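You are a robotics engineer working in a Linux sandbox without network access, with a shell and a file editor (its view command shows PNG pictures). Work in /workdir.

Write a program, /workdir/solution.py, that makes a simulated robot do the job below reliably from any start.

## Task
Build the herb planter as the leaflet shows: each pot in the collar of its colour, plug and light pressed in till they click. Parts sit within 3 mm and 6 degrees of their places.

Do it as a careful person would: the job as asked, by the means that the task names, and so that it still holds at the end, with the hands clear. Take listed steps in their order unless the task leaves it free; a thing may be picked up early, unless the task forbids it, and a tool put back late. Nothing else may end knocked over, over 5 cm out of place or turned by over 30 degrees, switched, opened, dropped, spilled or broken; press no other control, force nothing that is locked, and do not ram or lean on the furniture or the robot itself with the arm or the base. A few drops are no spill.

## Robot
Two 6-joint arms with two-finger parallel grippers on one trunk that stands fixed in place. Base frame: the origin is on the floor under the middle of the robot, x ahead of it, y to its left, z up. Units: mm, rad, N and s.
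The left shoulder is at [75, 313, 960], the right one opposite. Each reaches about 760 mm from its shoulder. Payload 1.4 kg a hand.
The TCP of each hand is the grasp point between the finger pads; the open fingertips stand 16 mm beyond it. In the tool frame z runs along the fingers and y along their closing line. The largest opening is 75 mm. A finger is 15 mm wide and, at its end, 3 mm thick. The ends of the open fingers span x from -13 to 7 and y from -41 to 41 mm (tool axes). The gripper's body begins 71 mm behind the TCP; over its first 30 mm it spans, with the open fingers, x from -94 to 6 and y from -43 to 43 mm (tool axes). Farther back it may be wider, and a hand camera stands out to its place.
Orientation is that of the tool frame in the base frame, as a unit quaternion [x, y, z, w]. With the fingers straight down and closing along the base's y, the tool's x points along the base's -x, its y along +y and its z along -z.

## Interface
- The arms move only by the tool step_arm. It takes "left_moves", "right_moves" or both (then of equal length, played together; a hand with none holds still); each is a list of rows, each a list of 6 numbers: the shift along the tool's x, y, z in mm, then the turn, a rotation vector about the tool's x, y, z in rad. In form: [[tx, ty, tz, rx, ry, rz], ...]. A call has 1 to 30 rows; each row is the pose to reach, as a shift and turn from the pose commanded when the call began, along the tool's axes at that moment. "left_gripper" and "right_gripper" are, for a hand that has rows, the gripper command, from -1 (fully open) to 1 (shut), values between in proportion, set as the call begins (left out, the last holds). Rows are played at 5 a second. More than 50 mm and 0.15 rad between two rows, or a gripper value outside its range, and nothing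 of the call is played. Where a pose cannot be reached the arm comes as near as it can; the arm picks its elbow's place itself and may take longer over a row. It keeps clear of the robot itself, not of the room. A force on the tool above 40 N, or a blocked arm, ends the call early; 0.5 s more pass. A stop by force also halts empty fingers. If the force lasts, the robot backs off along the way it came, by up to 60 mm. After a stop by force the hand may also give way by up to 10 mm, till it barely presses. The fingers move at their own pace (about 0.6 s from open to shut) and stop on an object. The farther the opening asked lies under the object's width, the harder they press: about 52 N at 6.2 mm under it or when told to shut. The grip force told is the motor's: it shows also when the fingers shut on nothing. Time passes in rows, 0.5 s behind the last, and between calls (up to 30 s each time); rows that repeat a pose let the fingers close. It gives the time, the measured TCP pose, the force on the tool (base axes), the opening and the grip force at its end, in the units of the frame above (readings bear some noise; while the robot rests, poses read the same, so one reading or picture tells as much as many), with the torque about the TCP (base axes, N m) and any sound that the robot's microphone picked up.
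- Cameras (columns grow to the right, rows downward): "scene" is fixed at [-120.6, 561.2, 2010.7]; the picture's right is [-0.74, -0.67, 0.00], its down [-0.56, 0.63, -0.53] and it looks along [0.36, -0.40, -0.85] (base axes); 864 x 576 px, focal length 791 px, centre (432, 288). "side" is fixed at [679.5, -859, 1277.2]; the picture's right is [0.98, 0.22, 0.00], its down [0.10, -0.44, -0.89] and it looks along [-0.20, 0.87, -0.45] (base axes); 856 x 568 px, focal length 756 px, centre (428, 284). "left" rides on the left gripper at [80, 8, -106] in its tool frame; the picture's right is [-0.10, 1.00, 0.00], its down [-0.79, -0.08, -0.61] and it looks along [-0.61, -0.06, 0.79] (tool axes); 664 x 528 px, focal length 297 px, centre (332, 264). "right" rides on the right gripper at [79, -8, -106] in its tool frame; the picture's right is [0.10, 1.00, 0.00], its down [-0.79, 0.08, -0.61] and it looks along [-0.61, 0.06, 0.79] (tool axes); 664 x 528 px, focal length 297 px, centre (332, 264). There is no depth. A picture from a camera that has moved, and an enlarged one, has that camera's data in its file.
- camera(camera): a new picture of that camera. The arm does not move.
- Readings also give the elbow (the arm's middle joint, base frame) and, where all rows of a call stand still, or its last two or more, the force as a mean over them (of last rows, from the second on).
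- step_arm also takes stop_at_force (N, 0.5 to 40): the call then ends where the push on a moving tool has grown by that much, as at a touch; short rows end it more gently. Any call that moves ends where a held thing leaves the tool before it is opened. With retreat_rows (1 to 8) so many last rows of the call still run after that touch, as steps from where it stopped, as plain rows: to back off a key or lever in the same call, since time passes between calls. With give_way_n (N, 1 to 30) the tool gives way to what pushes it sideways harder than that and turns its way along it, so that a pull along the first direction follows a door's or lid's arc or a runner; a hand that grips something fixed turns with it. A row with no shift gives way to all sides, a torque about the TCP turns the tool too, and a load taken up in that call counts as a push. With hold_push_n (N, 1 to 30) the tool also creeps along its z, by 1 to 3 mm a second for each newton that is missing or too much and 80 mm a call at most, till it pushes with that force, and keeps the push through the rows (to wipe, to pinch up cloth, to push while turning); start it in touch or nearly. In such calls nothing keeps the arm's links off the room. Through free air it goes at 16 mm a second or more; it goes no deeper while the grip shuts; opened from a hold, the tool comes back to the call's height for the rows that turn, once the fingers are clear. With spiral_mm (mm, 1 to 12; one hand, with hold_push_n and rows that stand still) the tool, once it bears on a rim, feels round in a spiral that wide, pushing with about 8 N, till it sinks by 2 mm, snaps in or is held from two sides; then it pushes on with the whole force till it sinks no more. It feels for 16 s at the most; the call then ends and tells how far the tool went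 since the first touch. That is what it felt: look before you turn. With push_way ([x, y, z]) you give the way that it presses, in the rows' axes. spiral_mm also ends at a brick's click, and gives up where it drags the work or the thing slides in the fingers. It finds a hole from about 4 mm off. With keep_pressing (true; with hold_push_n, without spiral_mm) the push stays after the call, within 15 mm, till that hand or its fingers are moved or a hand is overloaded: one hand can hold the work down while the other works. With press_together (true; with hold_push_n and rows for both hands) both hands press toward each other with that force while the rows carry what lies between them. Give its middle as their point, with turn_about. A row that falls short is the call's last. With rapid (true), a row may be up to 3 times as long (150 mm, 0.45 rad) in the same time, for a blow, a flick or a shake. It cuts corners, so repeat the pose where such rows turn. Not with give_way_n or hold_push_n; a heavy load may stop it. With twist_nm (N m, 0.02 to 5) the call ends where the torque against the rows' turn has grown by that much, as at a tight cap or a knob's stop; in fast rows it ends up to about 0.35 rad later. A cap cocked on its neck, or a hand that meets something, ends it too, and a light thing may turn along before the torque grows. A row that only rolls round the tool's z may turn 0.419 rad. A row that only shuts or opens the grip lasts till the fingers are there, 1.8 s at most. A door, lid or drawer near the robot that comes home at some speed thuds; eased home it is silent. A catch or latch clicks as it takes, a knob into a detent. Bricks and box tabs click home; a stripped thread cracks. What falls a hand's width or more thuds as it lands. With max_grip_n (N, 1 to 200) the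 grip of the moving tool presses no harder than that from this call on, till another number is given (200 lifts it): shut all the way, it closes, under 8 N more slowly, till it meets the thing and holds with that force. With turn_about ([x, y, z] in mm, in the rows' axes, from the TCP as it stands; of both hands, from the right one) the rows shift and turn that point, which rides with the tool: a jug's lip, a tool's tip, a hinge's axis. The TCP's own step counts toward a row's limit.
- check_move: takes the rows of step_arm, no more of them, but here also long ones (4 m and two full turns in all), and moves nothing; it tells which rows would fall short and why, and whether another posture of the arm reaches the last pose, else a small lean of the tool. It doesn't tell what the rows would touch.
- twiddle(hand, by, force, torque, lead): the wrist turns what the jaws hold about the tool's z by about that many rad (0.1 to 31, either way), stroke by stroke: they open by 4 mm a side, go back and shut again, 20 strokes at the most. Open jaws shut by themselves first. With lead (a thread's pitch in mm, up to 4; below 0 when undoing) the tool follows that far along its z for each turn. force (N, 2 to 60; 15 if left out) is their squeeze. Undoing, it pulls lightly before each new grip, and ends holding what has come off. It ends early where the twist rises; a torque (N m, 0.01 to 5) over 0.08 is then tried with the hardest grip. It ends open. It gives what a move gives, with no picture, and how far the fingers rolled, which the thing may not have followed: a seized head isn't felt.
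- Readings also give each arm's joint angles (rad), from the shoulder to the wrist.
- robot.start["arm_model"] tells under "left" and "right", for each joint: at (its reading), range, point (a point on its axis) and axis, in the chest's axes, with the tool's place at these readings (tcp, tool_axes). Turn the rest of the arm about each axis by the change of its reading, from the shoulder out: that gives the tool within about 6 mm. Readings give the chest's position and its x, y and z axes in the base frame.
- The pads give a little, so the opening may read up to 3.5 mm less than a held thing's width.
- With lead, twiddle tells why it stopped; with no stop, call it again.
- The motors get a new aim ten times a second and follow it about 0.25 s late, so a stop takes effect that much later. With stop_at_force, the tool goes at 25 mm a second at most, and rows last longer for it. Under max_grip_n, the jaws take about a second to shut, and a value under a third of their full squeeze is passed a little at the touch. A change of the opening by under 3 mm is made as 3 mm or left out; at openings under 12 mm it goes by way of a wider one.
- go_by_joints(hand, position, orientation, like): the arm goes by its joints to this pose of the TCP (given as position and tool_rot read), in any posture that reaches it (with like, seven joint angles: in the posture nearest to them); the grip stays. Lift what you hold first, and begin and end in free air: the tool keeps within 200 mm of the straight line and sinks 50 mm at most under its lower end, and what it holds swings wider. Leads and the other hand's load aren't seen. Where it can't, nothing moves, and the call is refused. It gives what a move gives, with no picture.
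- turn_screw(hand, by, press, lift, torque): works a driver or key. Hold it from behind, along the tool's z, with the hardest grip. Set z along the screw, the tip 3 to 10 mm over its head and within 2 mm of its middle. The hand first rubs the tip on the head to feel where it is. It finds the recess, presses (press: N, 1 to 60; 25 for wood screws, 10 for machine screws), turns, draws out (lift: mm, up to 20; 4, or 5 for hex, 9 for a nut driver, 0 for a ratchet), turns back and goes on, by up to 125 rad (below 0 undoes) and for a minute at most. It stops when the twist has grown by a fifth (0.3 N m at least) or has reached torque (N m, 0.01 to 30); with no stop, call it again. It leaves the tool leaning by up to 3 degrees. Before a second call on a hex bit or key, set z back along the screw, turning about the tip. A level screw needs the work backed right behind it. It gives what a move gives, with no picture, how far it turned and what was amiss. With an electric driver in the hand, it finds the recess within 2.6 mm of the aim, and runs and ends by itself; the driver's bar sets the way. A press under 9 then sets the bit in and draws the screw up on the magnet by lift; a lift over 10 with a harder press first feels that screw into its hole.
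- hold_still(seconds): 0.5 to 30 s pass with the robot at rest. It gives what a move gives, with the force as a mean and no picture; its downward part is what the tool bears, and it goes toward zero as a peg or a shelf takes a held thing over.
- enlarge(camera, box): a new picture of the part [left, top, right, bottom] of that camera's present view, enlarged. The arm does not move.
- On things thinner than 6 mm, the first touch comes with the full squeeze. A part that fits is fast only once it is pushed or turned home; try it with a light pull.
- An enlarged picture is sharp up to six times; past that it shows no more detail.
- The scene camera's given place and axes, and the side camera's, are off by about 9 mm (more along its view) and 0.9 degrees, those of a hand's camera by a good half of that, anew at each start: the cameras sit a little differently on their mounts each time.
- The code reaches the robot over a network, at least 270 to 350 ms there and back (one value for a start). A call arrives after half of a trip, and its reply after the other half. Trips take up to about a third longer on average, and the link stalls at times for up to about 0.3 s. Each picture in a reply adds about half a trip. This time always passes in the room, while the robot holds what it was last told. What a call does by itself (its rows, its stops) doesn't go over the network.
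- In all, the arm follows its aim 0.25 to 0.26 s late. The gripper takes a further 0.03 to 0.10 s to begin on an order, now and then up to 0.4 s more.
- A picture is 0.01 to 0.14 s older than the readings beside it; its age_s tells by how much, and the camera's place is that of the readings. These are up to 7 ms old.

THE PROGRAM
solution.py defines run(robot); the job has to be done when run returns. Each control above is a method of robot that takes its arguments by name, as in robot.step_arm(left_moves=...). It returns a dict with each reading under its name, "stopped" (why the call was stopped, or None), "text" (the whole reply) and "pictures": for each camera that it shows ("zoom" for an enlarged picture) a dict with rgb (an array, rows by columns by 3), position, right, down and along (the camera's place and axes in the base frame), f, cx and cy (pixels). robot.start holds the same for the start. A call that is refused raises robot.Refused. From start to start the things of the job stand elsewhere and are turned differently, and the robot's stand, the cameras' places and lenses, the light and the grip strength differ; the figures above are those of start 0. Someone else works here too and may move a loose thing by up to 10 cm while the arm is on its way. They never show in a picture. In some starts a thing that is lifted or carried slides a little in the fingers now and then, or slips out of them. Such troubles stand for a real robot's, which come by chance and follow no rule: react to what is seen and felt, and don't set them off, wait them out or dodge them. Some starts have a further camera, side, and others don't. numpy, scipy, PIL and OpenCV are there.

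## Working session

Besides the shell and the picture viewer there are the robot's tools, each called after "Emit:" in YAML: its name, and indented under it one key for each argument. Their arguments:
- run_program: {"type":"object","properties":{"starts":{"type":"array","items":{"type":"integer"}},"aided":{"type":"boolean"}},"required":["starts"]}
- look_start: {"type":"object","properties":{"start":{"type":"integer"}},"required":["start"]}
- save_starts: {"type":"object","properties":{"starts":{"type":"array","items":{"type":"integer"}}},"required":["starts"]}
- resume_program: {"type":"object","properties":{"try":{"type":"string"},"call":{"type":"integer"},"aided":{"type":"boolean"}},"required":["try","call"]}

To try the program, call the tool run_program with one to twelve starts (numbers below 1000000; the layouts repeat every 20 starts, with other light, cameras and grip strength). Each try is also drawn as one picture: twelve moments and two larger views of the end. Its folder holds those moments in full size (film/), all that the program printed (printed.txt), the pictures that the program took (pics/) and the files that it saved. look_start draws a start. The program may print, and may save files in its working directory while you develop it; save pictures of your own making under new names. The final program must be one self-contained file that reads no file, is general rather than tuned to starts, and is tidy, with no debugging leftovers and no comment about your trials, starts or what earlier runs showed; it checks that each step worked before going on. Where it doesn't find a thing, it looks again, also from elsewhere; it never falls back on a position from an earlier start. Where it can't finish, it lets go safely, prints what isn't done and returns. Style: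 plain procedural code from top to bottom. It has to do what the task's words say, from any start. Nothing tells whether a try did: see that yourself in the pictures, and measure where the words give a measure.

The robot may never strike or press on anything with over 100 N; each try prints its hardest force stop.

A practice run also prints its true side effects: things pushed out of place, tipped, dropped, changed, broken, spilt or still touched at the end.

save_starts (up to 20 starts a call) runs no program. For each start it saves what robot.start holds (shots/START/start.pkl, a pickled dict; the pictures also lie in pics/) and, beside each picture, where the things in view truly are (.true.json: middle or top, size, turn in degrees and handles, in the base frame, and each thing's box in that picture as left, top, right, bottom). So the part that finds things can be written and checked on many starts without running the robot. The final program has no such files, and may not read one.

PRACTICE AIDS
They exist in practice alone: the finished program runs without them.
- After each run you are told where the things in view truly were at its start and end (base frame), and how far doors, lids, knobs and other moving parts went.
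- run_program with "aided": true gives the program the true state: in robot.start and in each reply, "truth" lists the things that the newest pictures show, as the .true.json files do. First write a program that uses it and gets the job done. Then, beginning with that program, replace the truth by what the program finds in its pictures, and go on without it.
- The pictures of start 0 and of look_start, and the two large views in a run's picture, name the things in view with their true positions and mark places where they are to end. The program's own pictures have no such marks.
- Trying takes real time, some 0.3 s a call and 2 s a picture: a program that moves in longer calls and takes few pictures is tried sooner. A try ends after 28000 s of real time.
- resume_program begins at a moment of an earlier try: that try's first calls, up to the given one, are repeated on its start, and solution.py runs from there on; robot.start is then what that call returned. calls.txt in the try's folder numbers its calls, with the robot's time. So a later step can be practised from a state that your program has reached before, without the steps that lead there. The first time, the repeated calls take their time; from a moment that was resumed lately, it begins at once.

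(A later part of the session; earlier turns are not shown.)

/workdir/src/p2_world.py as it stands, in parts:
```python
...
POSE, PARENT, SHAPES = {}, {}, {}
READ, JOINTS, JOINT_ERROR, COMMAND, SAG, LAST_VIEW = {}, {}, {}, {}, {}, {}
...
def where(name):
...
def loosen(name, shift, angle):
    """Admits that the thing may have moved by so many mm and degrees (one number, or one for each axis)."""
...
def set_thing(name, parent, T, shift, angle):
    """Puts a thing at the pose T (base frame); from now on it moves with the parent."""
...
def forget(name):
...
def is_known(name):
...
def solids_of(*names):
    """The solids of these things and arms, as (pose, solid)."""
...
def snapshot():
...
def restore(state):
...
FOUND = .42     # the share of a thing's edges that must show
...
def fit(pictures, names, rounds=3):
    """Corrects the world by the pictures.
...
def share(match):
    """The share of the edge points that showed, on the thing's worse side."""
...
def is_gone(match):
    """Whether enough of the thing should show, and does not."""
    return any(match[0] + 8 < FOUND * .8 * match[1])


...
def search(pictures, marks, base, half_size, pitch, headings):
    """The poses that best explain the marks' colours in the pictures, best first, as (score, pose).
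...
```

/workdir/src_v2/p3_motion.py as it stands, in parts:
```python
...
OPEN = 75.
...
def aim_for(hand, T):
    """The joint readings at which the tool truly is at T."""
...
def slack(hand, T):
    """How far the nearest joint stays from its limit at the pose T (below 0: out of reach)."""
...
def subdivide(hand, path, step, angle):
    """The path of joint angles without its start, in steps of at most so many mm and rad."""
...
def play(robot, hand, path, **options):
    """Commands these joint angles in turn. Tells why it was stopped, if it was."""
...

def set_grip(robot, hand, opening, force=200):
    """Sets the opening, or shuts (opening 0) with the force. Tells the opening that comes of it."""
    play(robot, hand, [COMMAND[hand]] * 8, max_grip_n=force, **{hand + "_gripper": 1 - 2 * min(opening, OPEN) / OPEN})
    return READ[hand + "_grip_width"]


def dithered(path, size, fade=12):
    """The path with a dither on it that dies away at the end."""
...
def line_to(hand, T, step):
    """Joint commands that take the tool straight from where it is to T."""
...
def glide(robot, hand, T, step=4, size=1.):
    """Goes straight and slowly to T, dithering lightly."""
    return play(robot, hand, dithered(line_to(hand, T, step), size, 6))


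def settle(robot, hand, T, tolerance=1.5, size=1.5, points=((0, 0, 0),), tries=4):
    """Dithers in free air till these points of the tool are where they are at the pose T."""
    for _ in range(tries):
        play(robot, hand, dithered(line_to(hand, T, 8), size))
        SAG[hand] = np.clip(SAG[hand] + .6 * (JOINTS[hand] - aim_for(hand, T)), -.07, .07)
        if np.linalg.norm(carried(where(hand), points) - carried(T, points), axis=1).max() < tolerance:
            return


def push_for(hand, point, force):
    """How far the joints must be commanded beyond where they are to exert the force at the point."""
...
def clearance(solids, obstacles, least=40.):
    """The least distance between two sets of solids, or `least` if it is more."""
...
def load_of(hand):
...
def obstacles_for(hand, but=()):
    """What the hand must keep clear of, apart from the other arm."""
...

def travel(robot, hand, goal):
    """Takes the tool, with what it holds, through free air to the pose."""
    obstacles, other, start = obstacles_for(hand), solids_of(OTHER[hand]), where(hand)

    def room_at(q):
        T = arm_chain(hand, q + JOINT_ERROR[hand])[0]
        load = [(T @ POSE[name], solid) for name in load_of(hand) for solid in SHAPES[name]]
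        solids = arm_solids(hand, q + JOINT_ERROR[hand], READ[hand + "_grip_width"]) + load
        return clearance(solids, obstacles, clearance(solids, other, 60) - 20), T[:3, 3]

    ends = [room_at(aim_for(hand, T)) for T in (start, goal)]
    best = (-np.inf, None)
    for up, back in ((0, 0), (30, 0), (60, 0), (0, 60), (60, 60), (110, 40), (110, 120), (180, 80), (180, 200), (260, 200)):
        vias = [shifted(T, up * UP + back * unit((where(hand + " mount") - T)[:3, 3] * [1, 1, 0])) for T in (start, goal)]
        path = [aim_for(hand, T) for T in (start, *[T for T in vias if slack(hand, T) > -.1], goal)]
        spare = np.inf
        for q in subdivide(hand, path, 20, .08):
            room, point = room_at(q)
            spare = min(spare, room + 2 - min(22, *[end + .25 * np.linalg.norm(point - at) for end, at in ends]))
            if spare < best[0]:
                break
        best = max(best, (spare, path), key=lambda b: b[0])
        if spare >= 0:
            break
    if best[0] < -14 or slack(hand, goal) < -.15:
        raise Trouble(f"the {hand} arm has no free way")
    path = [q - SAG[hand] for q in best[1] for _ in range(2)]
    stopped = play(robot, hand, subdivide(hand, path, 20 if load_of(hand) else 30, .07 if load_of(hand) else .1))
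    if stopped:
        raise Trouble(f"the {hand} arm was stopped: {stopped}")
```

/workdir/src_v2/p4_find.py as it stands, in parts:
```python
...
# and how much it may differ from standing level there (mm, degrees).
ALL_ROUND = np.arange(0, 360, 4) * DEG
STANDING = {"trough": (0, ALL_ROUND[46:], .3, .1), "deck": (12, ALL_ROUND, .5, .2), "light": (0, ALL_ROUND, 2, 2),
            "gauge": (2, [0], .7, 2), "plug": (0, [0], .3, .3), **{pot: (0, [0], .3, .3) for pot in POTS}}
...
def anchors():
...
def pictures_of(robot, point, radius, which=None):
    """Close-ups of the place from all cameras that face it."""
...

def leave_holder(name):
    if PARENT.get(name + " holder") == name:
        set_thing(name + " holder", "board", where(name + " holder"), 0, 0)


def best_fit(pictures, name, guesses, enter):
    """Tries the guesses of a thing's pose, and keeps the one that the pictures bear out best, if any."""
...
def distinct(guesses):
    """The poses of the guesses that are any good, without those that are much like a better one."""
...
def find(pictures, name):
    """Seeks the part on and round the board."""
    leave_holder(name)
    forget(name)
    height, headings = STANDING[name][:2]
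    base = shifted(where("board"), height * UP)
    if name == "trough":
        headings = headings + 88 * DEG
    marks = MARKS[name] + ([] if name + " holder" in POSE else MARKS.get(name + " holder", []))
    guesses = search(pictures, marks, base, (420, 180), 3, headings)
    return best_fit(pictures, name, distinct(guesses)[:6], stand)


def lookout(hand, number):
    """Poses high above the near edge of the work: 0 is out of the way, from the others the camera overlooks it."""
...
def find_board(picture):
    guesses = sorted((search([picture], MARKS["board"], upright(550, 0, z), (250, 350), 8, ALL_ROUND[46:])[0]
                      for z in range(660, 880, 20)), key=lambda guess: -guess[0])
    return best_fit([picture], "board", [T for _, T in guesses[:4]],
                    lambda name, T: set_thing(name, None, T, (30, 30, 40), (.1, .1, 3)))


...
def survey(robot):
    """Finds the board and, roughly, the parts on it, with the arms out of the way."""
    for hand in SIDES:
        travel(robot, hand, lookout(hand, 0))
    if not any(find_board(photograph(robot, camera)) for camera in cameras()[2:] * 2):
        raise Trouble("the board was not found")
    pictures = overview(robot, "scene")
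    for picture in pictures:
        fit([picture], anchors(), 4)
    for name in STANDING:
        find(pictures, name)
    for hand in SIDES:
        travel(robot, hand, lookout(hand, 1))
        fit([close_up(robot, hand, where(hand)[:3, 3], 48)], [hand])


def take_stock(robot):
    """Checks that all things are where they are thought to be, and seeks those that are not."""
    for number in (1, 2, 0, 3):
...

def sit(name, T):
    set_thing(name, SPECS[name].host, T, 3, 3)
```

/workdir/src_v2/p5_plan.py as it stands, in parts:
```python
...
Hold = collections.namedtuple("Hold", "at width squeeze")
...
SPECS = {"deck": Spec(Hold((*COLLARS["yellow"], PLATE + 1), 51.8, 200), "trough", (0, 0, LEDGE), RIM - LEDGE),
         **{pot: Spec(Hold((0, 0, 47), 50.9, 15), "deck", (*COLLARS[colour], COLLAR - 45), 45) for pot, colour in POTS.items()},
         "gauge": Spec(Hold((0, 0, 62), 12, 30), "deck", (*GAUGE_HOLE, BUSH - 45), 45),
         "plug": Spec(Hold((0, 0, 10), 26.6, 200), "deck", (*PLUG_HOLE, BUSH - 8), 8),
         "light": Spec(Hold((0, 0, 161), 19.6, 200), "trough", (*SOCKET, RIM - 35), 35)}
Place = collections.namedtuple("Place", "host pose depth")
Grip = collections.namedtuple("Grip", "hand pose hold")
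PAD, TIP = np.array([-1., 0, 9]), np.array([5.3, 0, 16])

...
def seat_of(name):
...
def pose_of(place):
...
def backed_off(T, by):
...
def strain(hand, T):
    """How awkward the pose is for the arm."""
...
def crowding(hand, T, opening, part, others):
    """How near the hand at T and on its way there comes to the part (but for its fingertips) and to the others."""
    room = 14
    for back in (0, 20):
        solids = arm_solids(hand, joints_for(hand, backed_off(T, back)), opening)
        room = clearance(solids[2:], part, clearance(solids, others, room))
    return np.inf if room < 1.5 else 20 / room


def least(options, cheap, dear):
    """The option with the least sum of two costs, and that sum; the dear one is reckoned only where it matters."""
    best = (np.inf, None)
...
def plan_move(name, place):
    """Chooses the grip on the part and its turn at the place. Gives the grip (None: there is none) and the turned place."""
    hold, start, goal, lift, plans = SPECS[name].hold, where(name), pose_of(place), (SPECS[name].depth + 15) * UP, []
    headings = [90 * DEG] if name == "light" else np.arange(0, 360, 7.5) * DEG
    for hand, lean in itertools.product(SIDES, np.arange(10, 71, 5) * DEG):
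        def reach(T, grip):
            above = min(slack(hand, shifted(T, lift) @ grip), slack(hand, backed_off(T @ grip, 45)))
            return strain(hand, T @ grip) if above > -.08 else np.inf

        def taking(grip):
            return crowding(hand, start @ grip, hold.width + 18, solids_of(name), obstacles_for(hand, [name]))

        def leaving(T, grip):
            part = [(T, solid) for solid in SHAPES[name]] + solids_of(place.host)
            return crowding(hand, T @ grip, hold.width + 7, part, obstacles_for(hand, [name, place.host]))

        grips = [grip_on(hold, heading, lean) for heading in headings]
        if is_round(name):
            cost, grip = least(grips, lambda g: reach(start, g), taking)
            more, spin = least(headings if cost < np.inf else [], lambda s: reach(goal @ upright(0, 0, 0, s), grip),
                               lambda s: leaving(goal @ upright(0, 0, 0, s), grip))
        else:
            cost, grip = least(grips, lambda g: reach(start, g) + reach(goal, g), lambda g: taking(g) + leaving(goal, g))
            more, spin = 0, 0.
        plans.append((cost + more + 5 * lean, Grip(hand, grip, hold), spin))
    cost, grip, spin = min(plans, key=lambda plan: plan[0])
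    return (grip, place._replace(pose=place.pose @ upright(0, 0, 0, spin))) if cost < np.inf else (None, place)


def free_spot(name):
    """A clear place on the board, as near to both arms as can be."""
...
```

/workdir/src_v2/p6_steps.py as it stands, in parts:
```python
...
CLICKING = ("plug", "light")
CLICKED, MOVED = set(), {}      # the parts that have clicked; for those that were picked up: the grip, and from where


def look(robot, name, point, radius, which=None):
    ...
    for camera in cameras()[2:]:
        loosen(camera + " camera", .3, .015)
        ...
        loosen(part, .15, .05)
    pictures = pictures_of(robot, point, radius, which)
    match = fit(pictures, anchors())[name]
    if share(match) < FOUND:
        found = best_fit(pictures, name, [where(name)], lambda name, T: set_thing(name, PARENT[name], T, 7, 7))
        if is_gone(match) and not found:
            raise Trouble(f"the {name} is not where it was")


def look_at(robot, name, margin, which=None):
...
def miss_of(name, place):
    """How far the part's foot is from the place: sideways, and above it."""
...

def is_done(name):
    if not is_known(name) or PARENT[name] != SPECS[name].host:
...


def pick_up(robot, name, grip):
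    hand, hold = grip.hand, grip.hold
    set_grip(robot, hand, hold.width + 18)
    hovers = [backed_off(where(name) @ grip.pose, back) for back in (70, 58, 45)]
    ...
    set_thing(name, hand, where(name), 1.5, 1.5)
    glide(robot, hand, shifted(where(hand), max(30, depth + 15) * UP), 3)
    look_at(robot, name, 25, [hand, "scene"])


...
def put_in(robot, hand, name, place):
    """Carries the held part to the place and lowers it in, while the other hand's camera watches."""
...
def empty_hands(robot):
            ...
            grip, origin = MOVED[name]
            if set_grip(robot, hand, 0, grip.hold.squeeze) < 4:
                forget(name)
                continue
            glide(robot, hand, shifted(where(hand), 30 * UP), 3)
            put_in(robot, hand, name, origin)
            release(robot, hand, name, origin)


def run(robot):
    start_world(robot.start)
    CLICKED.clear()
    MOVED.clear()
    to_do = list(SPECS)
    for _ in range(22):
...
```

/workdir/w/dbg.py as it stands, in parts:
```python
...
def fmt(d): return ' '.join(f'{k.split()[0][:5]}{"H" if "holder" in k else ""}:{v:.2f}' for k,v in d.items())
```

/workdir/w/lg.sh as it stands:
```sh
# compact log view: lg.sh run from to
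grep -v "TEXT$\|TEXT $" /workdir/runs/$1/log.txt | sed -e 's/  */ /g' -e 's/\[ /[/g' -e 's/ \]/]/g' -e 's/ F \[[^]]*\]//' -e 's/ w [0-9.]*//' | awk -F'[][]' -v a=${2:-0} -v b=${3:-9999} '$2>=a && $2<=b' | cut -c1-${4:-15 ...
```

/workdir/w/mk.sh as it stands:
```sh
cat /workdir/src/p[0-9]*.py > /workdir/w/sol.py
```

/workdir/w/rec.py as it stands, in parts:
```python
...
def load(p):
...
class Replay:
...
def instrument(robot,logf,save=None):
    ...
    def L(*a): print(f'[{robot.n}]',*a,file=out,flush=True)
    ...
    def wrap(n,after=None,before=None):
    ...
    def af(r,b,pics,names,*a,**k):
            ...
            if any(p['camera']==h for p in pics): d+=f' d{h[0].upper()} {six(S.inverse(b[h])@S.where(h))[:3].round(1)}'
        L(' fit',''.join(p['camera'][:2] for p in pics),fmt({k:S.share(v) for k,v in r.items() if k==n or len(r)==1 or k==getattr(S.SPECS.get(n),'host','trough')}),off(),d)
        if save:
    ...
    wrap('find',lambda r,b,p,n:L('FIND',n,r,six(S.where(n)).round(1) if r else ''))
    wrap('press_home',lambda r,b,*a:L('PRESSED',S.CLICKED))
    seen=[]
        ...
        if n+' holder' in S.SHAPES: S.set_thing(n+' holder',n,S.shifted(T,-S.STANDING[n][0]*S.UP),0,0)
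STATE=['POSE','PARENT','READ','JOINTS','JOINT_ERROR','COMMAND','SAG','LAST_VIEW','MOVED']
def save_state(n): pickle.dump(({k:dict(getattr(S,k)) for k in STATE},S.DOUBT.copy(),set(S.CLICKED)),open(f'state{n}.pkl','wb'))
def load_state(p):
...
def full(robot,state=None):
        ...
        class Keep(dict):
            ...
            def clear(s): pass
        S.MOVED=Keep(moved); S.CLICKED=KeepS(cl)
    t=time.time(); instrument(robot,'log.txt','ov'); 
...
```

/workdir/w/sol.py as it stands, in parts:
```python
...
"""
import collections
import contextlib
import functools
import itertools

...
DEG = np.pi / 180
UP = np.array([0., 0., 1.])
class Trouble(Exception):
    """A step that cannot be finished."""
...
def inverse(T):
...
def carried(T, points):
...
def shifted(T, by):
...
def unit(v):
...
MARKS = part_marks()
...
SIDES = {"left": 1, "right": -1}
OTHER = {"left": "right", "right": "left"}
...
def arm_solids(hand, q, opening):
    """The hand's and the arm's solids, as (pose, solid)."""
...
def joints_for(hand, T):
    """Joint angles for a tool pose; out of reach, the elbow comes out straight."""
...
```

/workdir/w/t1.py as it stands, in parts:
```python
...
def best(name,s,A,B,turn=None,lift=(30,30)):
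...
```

```bash
cd /workdir; python - <<'E'
def edit(p,*pairs):
    s=open(p).read()
    for a,b in zip(pairs[::2],pairs[1::2]):
        assert s.count(a)==1,(p,a,s.count(a))
        s=s.replace(a,b)
    open(p,'w').write(s)
edit('src/p2_world.py',
'''    return any(match[0] + 8 < FOUND * .8 * match[1])''',
'''    found, expected, wrong = match.sum(1)
    return wrong + .25 * (expected - found - wrong) > .7 * found + 9''')
edit('src/p3_motion.py',
'''def set_grip(''','''def go(robot, hand, path):
    stopped = play(robot, hand, path)
    if stopped:
        raise Trouble(f"the {hand} arm fell short: {stopped}")


def set_grip(''',
'''    return play(robot, hand, dithered(line_to(hand, T, step), size, 6))''',
'''    go(robot, hand, dithered(line_to(hand, T, step), size, 6))''',
'''    for _ in range(tries):
        play(robot, hand, dithered(line_to(hand, T, 8), size))
        SAG[hand] = np.clip(SAG[hand] + .6 * (JOINTS[hand] - aim_for(hand, T)), -.07, .07)
        if np.linalg.norm(carried(where(hand), points) - carried(T, points), axis=1).max() < tolerance:
            return
''','''    sag = SAG[hand]
    for _ in range(tries):
        go(robot, hand, dithered(line_to(hand, T, 8), size))
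        SAG[hand] = np.clip(SAG[hand] + .6 * (JOINTS[hand] - aim_for(hand, T)), -.07, .07)
        if np.linalg.norm(carried(where(hand), points) - carried(T, points), axis=1).max() < tolerance:
            return
    if np.linalg.norm((where(hand) - T)[:3, 3]) > 12:
        SAG[hand] = sag
        raise Trouble(f"something is in the way of the {hand} hand")
''',
'''    for up, back in ((0, 0), (30, 0), (60, 0), (0, 60), (60, 60), (110, 40), (110, 120), (180, 80), (180, 200), (260, 200)):
        vias = [shifted(T, up * UP + back * unit((where(hand + " mount") - T)[:3, 3] * [1, 1, 0])) for T in (start, goal)]
        path = [aim_for(hand, T) for T in (start, *[T for T in vias if slack(hand, T) > -.1], goal)]
''','''    for vias in detours(hand, start, goal):
        path = [aim_for(hand, T) for T in (start, *vias, goal)]
''',
'''def travel(''','''def detours(hand, start, goal):
    """Poses to go by, the lowest and nearest first. A load stays over the board."""
    def usable(T):
        loads = [inverse(where("board")) @ T @ POSE[name] for name in load_of(hand)]
        return slack(hand, T) > -.1 and all(abs(load[1, 3]) < 140 for load in loads)

    top = max(start[2, 3], goal[2, 3])
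    for level, up, back in ((0, 0, 0), (.5, 0, 0), (1, 0, 0), (0, 30, 0), (1, 25, 0), (0, 0, 60), (.5, 60, 0), (0, 60, 60),
                            (1, 60, 60), (0, 110, 40), (0, 110, 120), (0, 180, 80), (0, 180, 200), (0, 260, 200)):
        yield filter(usable, [shifted(T, (up + level * (top - T[2, 3])) * UP
                                      + back * unit((where(hand + " mount") - T)[:3, 3] * [1, 1, 0])) for T in (start, goal)])


def travel(''',
'''    if best[0] < -14 or slack(hand, goal) < -.15:''','''    if best[0] < -14 or slack(hand, goal) < -.25:''',
'''    stopped = play(robot, hand, subdivide(hand, path, 20 if load_of(hand) else 30, .07 if load_of(hand) else .1))
    if stopped:
        raise Trouble(f"the {hand} arm was stopped: {stopped}")
''','''    go(robot, hand, subdivide(hand, path, *((20, .07) if load_of(hand) else (30, .1))))
''')
edit('src/p4_find.py',
'''    """Seeks the part on and round the board."""
    leave_holder(name)
    forget(name)
    height, headings = STANDING[name][:2]
    base = shifted(where("board"), height * UP)
    if name == "trough":
        headings = headings + 88 * DEG
    marks = MARKS[name] + ([] if name + " holder" in POSE else MARKS.get(name + " holder", []))
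    guesses = search(pictures, marks, base, (420, 180), 3, headings)
    return best_fit(pictures, name, distinct(guesses)[:6], stand)
''','''    """Seeks the part in its seat, in its holder, and on and round the board."""
    leave_holder(name)
    forget(name)
    if name in MOVED and is_known(SPECS[name].host):
        guesses = search(pictures, MARKS[name], pose_of(seat_of(name)), (6, 6), 3, [0])
        if guesses[0][0] > .5 and best_fit(pictures, name, [guesses[0][1]], sit):
            return True
    holder, (height, headings) = name + " holder", STANDING[name][:2]
    marks = MARKS[name] + ([] if holder in POSE else MARKS.get(holder, []))
    guesses = distinct(search(pictures, marks, shifted(where("board"), height * UP), (420, 180), 3, headings))[:6]
    return best_fit(pictures, name, [shifted(where(holder), height * UP)] * (holder in POSE) + guesses, stand)
''',
'''"trough": (0, ALL_ROUND[46:], .3, .1)''','''"trough": (0, HALF_ROUND + 88 * DEG, .3, .1)''',
'''ALL_ROUND = np.arange(0, 360, 4) * DEG
''','''ALL_ROUND, HALF_ROUND = np.arange(0, 360, 4) * DEG, np.arange(184, 360, 4) * DEG
''',
'''(250, 350), 8, ALL_ROUND[46:])''','''(250, 350), 8, HALF_ROUND)''',
'''        for name in STANDING:
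            if not is_known(name) or is_gone(sum(match.get(name, np.zeros((2, 2))) for match in matches)):
                if name not in POSE or is_known(name):
                    seat = name in SPECS and is_known(SPECS[name].host) and name in MOVED
                    leave_holder(name)
                    forget(name)
                    if not (seat and best_fit(pictures, name, [pose_of(seat_of(name))], sit)):
                        find(pictures, name)
''','''        gone = [name for name in anchors() if is_gone(sum(match[name] for match in matches))]
        for name in STANDING:
            if name in gone or name not in POSE:
                find(pictures, name)
''',
'''

def sit(name, T):
    set_thing(name, SPECS[name].host, T, 3, 3)
''','',
'''def leave_holder(''','''def sit(name, T):
    """Enters a part as sitting in its seat at about T."""
    set_thing(name, SPECS[name].host, T, 3, 3)


def leave_holder(''')
edit('src/p5_plan.py',
'Hold((0, 0, 161)','Hold((0, 0, 164)',
'''    room = 14
    for back in (0, 20):
        solids = arm_solids(hand, joints_for(hand, backed_off(T, back)), opening)
        room = clearance(solids[2:], part, clearance(solids, others, room))
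    return np.inf if room < 1.5 else 20 / room
''','''    room = 14
    for back in (0, 20, 55):
        solids = arm_solids(hand, joints_for(hand, backed_off(T, back)), opening)
        room = clearance(solids[2:6], part, clearance(solids[:6], others, room))
        room = clearance(solids[6:], part + others, 2 * room) / 2
        if room < 2:
            return np.inf
    return 20 / room
''',
'''(SPECS[name].depth + 15) * UP, []''','''(SPECS[name].depth + 25) * UP, []''',
'''            return strain(hand, T @ grip) if above > -.08 else np.inf

        def taking(grip):
            return crowding(hand, start @ grip, hold.width + 18, solids_of(name), obstacles_for(hand, [name]))
''','''            return strain(hand, T @ grip) if above > 0 else np.inf

        def taking(grip):
            again = sum(3 * np.exp(-((start @ grip - T)[:3, :3] ** 2).sum() / .25) for T in TRIED[name, hand])
            return again + crowding(hand, start @ grip, hold.width + 18, solids_of(name), obstacles_for(hand, [name]))
''',
'''PAD, TIP =''','''MOVED = {}                              # for the parts that were picked up: the grip, and from which place
TRIED = collections.defaultdict(list)   # for a part and a hand: the tool's poses at the grips tried
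PAD, TIP =''')
edit('src/p6_steps.py',
'''CLICKED, MOVED = set(), {}      # the parts that have clicked; for those that were picked up: the grip, and from where
''','''CLICKED = set()
''',
'''    pictures = pictures_of(robot, point, radius, which)
    match = fit(pictures, anchors())[name]
    if share(match) < FOUND:
        found = best_fit(pictures, name, [where(name)], lambda name, T: set_thing(name, PARENT[name], T, 7, 7))
        if is_gone(match) and not found:
            raise Trouble(f"the {name} is not where it was")
''','''    pictures, before = pictures_of(robot, point, radius, which), snapshot()
    match = fit(pictures, anchors())[name]
    if PARENT[name] in SIDES and match[0].sum() < .62 * match[1].sum():     # it may have slid in the fingers
        unslid = snapshot()
        restore(before)
        loosen(name, 6, 6)
        slid = fit(pictures, anchors())[name]
        if slid[0].sum() > max(1.25 * match[0].sum() + 10, .55 * slid[1].sum()):
            match = slid
        else:
            restore(unslid)
    if is_gone(match):
        raise Trouble(f"the {name} is not where it was")
''',
'''def pick_up(robot, name, grip):
    hand, hold = grip.hand, grip.hold
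''','''def draw_out(robot, hand, name, depth):
    """Draws a part out of its socket by a light pull along it; any sideways force would wedge it."""
    clear, pull = where(name)[2, 3] + depth + 3, 2.5
    for _ in range(14):
        foot = where(name)[:3, 3]
        if foot[2] > clear:
            return
        go(robot, hand, dithered([JOINTS[hand] - SAG[hand] + push_for(hand, foot, pull * UP)] * 3, 1, 6))
        pull = 3 if where(name)[2, 3] > foot[2] + 3 else min(pull + 1, 8)
    raise Trouble(f"the {name} does not come out")


def pick_up(robot, name, grip):
    hand, hold = grip.hand, grip.hold
    TRIED[name, hand].append(where(name) @ grip.pose)
''',
'''    glide(robot, hand, shifted(where(hand), max(30, depth + 15) * UP), 3)
    look_at(robot, name, 25, [hand, "scene"])
''','''    lifted = shifted(where(hand), max(25, depth + 15) * UP)
    if name == "light":
        draw_out(robot, hand, name, depth)
        lifted = shifted(lifted, 10 * UP)
    glide(robot, hand, lifted, 3)
    settle(robot, hand, lifted, 6, 1)
    look_at(robot, name, 25, [hand, "scene"])
''',
'''            if set_grip(robot, hand, 0, grip.hold.squeeze) < 4:
                forget(name)
                continue
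            glide(robot, hand, shifted(where(hand), 30 * UP), 3)
''','''            if set_grip(robot, hand, 0, grip.hold.squeeze) < grip.hold.width / 2:
                forget(name)
                set_grip(robot, hand, OPEN / 2)
                continue
            travel(robot, OTHER[hand], lookout(OTHER[hand], 1))
            if name == "light" and miss_of(name, seat_of(name))[0] < 5:
                draw_out(robot, hand, name, SPECS[name].depth - miss_of(name, seat_of(name))[1])
            glide(robot, hand, shifted(where(hand), 20 * UP), 3)
''',
'''    CLICKED.clear()
    MOVED.clear()
''','''    for table in (CLICKED, MOVED, TRIED):
        table.clear()
''')
edit('w/rec.py',
"'LAST_VIEW','MOVED']","'LAST_VIEW','MOVED','TRIED']",
"wrap('press_home'","wrap('draw_out',lambda r,b,rb,h,*a:L('DRAWN',robot.n-b),lambda *a:robot.n)\n    wrap('press_home'",
"S.MOVED=Keep(moved);","import collections\n        class KeepD(collections.defaultdict):\n            def clear(s): pass\n        S.TRIED=KeepD(list,S.TRIED); S.MOVED=Keep(moved);",
"fmt({k:S.share(v) for k,v in r.items() if k==n or len(r)==1 or k==getattr(S.SPECS.get(n),'host','trough')})","' '.join('%s:%d/%d/%d'%(k[:3],*v.sum(1)) for k,v in r.items() if k==n or len(r)==1 or k==getattr(S.SPECS.get(n),'host','trough'))")
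E
sh w/mk.sh; cd w; cat > k3.py <<'E'
import rec,sol as S,numpy as np,re,time,sys
for s in sys.argv[1].split(','):
    run=f'/workdir/runs/029_start{s}'
    t=open(run+'/log.txt').read(); out=[]
    for name in S.SPECS:
        if 'PLAN '+name not in t: continue
        i=t.index('PLAN '+name); n=int(re.findall(r'STATE (\d+)',t[:i])[-1]); 
        if n==0: n=int(re.findall(r'STATE (\d+)',t[i:])[0]); continue
        rec.load_state(f'{run}/state{n}.pkl'); t0=time.time()
        g,pl=S.plan_move(name,S.seat_of(name))
        if g is None: g,pl=S.plan_move(name,S.free_spot(name))
        if g is None: out.append(name+' NONE'); continue
        z=(S.where(name)@g.pose)[:3,2]
        out.append(f'{name[:3]} {g.hand[0]} h{np.degrees(np.arctan2(z[1],z[0])):.0f} l{np.degrees(np.arccos(-z[2])):.0f} {pl.host[0]} {time.time()-t0:.0f}s')
    print(s,' | '.join(out),flush=True)
E
python k3.py 41,43,46,47,52
```

```text
41 par l h-15 l60 d 1s | chi r h-0 l36 d 2s | thy l h-37 l45 d 1s | bas r h-45 l45 d 1s | gau l h-7 l34 b 2s | plu r h-2 l35 d 2s | lig r h-0 l62 t 0s
43 par l h7 l55 d 1s | chi r h0 l35 d 2s | thy l h-37 l40 d 2s | bas r h-45 l45 d 1s | gau l h1 l35 b 2s | plu r h-2 l36 d 2s | lig r h0 l62 t 0s
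46 par l h15 l55 d 1s | chi r h-15 l30 d 2s | thy l h-38 l40 d 2s | bas r h-60 l45 d 1s | gau l h1 l34 b 3s | plu r h-3 l34 d 2s | lig r h-0 l57 t 0s
47 par l h-30 l60 d 1s | chi r h-15 l35 d 2s | thy l h-37 l40 d 1s | bas r h-45 l45 d 1s | gau l h-6 l35 b 3s | plu r h-0 l35 d 2s | lig r h-0 l62 t 0s
52 par l h15 l55 d 1s | chi r h-0 l30 d 2s | thy l h37 l40 d 2s | bas r h22 l45 d 1s | gau l h1 l34 b 3s | plu r h-1 l31 d 2s | lig r h-0 l58 t 0s
```

```bash
cd /workdir; cat > w/ed.py <<'E'
def edit(p,*pairs):
    p='/workdir/'+p; s=open(p).read()
    for a,b in zip(pairs[::2],pairs[1::2]):
        assert s.count(a)==1,(p,a,s.count(a))
        s=s.replace(a,b)
    open(p,'w').write(s)
E
cd w; python - <<'E'
from ed import edit
edit('src/p6_steps.py',
'''    lifted = shifted(where(hand), max(25, depth + 15) * UP)
    if name == "light":
        draw_out(robot, hand, name, depth)
        lifted = shifted(lifted, 10 * UP)
    glide(robot, hand, lifted, 3)
    settle(robot, hand, lifted, 6, 1)
''','''    lift(robot, hand, name, depth)
''',
'''def pick_up(''','''def lift(robot, hand, name, depth):
    """Lifts the held part clear of what it sticks in so deep."""
    lifted = shifted(where(hand), (depth + 23) * UP)
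    if name == "light":
        draw_out(robot, hand, name, depth)
    glide(robot, hand, lifted, 3)
    settle(robot, hand, lifted, 6, 1)


def pick_up(''',
'''            travel(robot, OTHER[hand], lookout(OTHER[hand], 1))
            if name == "light" and miss_of(name, seat_of(name))[0] < 5:
                draw_out(robot, hand, name, SPECS[name].depth - miss_of(name, seat_of(name))[1])
            glide(robot, hand, shifted(where(hand), 20 * UP), 3)
            put_in(robot, hand, name, origin)
''','''            travel(robot, OTHER[hand], lookout(OTHER[hand], 1))
            if depth_in(name, origin) > 0:
                glide(robot, hand, shifted(where(hand), -miss_of(name, origin)[1] * UP), 2)
            else:
                if depth_in(name, seat_of(name)) > -20:
                    lift(robot, hand, name, depth_in(name, seat_of(name)))
                put_in(robot, hand, name, origin)
''',
'''def is_done(''','''def depth_in(name, place):
    """How deep the part's foot sticks in the place."""
    aside, above = miss_of(name, place)
    return place.depth - above if aside < 12 else -np.inf


def is_done(''')
E
sh mk.sh; cd ..; cat > solution.py <<'E'
import sys; sys.path.insert(0,'/workdir/w')
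import rec, os
ST={41:481,43:448,44:448,49:480,46:500}
def run(robot):
    import pickle,glob,re,numpy as np
    for s in (41,43,44,46,49):
        t=open(f'/workdir/runs/029_start{s}/log.txt').read(); n=int(re.findall(r'STATE (\d+)',t[:t.index('PLAN light')])[-1])
        st=pickle.load(open(f'/workdir/runs/029_start{s}/state{n}.pkl','rb'))
        if np.allclose(st[0]['READ']['right_position'],robot.start['right_position'],atol=.3): return rec.full(robot,(f'029_start{s}',n))
    print('no state')
E
for s in 41 43 44 46 49; do python - <<E
import re
t=open('/workdir/runs/029_start$s/log.txt').read(); print($s,re.findall(r'STATE (\d+)',t[:t.index('PLAN light')])[-1])
E
done
```

```text
41 481
43 448
44 448
46 500
49 480
```

Emit:
resume_program:
  try: "029_start43"
  call: 448

```text
start 43: the program ran to its end; ended at 1227 s after 72 calls; force stops 0; side effects: none; picture: runs/031_start43/film.png
truly, at the start (base frame, mm): pot deck middle [550.0, 175.0, 780.0], turned 0.0 degrees; basil net pot middle [430.0, -400.0, 791.0], turned -90.0 degrees; thyme net pot middle [425.0, 280.0, 791.0], turned -90.0 degrees; chive net pot middle [430.0, -315.0, 791.0], turned -90.0 degrees; parsley net pot middle [510.0, 280.0, 791.0], turned -90.0 degrees; water gauge middle [585.0, 280.0, 806.0], turned -90.0 degrees; filler plug middle [505.0, -320.0, 772.0], turned -90.0 degrees; planter light middle [597.0, -360.0, 851.0], turned -90.0 degrees
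truly, at the end (base frame, mm): pot deck middle [578.0, -69.0, 830.0], turned -90.0 degrees; basil net pot middle [579.0, 55.0, 822.0], turned 0.0 degrees; thyme net pot middle [579.0, -10.0, 822.0], turned -117.0 degrees; chive net pot middle [579.0, -74.0, 822.0], turned -53.0 degrees; parsley net pot middle [579.0, -140.0, 822.0], turned -113.0 degrees; water gauge middle [599.0, -202.0, 831.0], turned -134.0 degrees; filler plug middle [559.0, -202.0, 835.0], turned -83.0 degrees; planter light middle [604.0, -70.0, 887.0], turned -91.0 degrees
truly, parts that move: nutcracker lever turns from -95 (shut) to 0 (open) degrees: -95 at the start, -95 to -95 on the way, -95 at the end
[520] The planter is built.
real s 304 cpu 21
```

```bash
cd /workdir; sh w/lg.sh 031_start43 466 505 120; cat > solution.py <<'E'
import sys; sys.path.insert(0,'/workdir/w')
import rec
def run(robot): rec.full(robot)
E
```

```text
[466] settle r miss [0.1 0.7 -1.] 
[467] fit ri tro:6/7/0 lig:136/221/33 at [641. -359.7 762.1 1.9 -2. -89.9] dR [1.3 0.5 -0.2]
[468] settle r miss [-0.6 -0.4 0.5] 
[469] grip r (0, 200) 19.5 49.7
[478] DRAWN 9
[479] glide r miss [-4. 1.7 -12.4] inhand [-0.7 -8.5 177.4 -90.8 90.6 52.5] 
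[481] settle r miss [-1.4 0.7 -5.4] inhand [-0.7 -8.5 177.4 -90.8 90.6 52.5] 
[483] fit risc tro:43/43/0 lig:174/325/15 inhand [0.2 -10.9 175. -89.6 89.9 53.3] dR [2.2 -2.3 -0.3]
[483] fit risc tro:43/43/0 lig:281/327/18 inhand [0.4 -8.5 176.8 -88.4 88.3 54.7] dR [0. -0.2 0.1]
[484] travel r miss [-1.9 -0.2 6.6] off [-1.1 0.2 66.8 0.6 0.4 0.4] 
[485] travel l miss [-1.5 4.2 5.7] 
[486] settle r miss [0.1 2.2 -0.1] off [-3.2 0.1 59.9 -0.1 0.3 0.3] 
[489] fit lescsi tro:438/447/0 lig:167/195/0 off [-2.2 -0.2 59. -0.3 -0.2 0.8] dL [1.5 -0. 2.4]
[491] settle r miss [0.1 -0.4 0.3] off [0.7 0. 41.3 -0.1 -0.1 0.1] 
[494] fit lescsi tro:416/429/0 lig:202/240/0 off [-0.6 0.2 42.1 0. -0.1 0.2] dL [-0.5 0.6 -0.5]
[496] feel_in r miss [-2.6 1.1 -12.1] off [-0.2 -6.6 22.2 -1.3 -0.3 0.1] 
[499] fit lescsi tro:407/416/0 lig:151/262/0 off [-1.4 -2.2 23. 0.6 -0.2 -0.7] dL [-0.2 -0.2 0.]
[499] fit lescsi tro:406/415/0 lig:236/262/0 off [-0.8 -0.7 20.3 0.5 0.9 -0.] dL [-0.2 -0.1 0.]
[500] glide r miss [-0.6 1.5 4.8] off [-1.9 0.7 1.9 0.4 0.1 0.2] 
[503] fit lescsi tro:398/404/0 lig:206/242/0 off [-1.6 -0.3 1.4 0.1 0.2 0.3] dL [0.5 -0.1 0.4]
```

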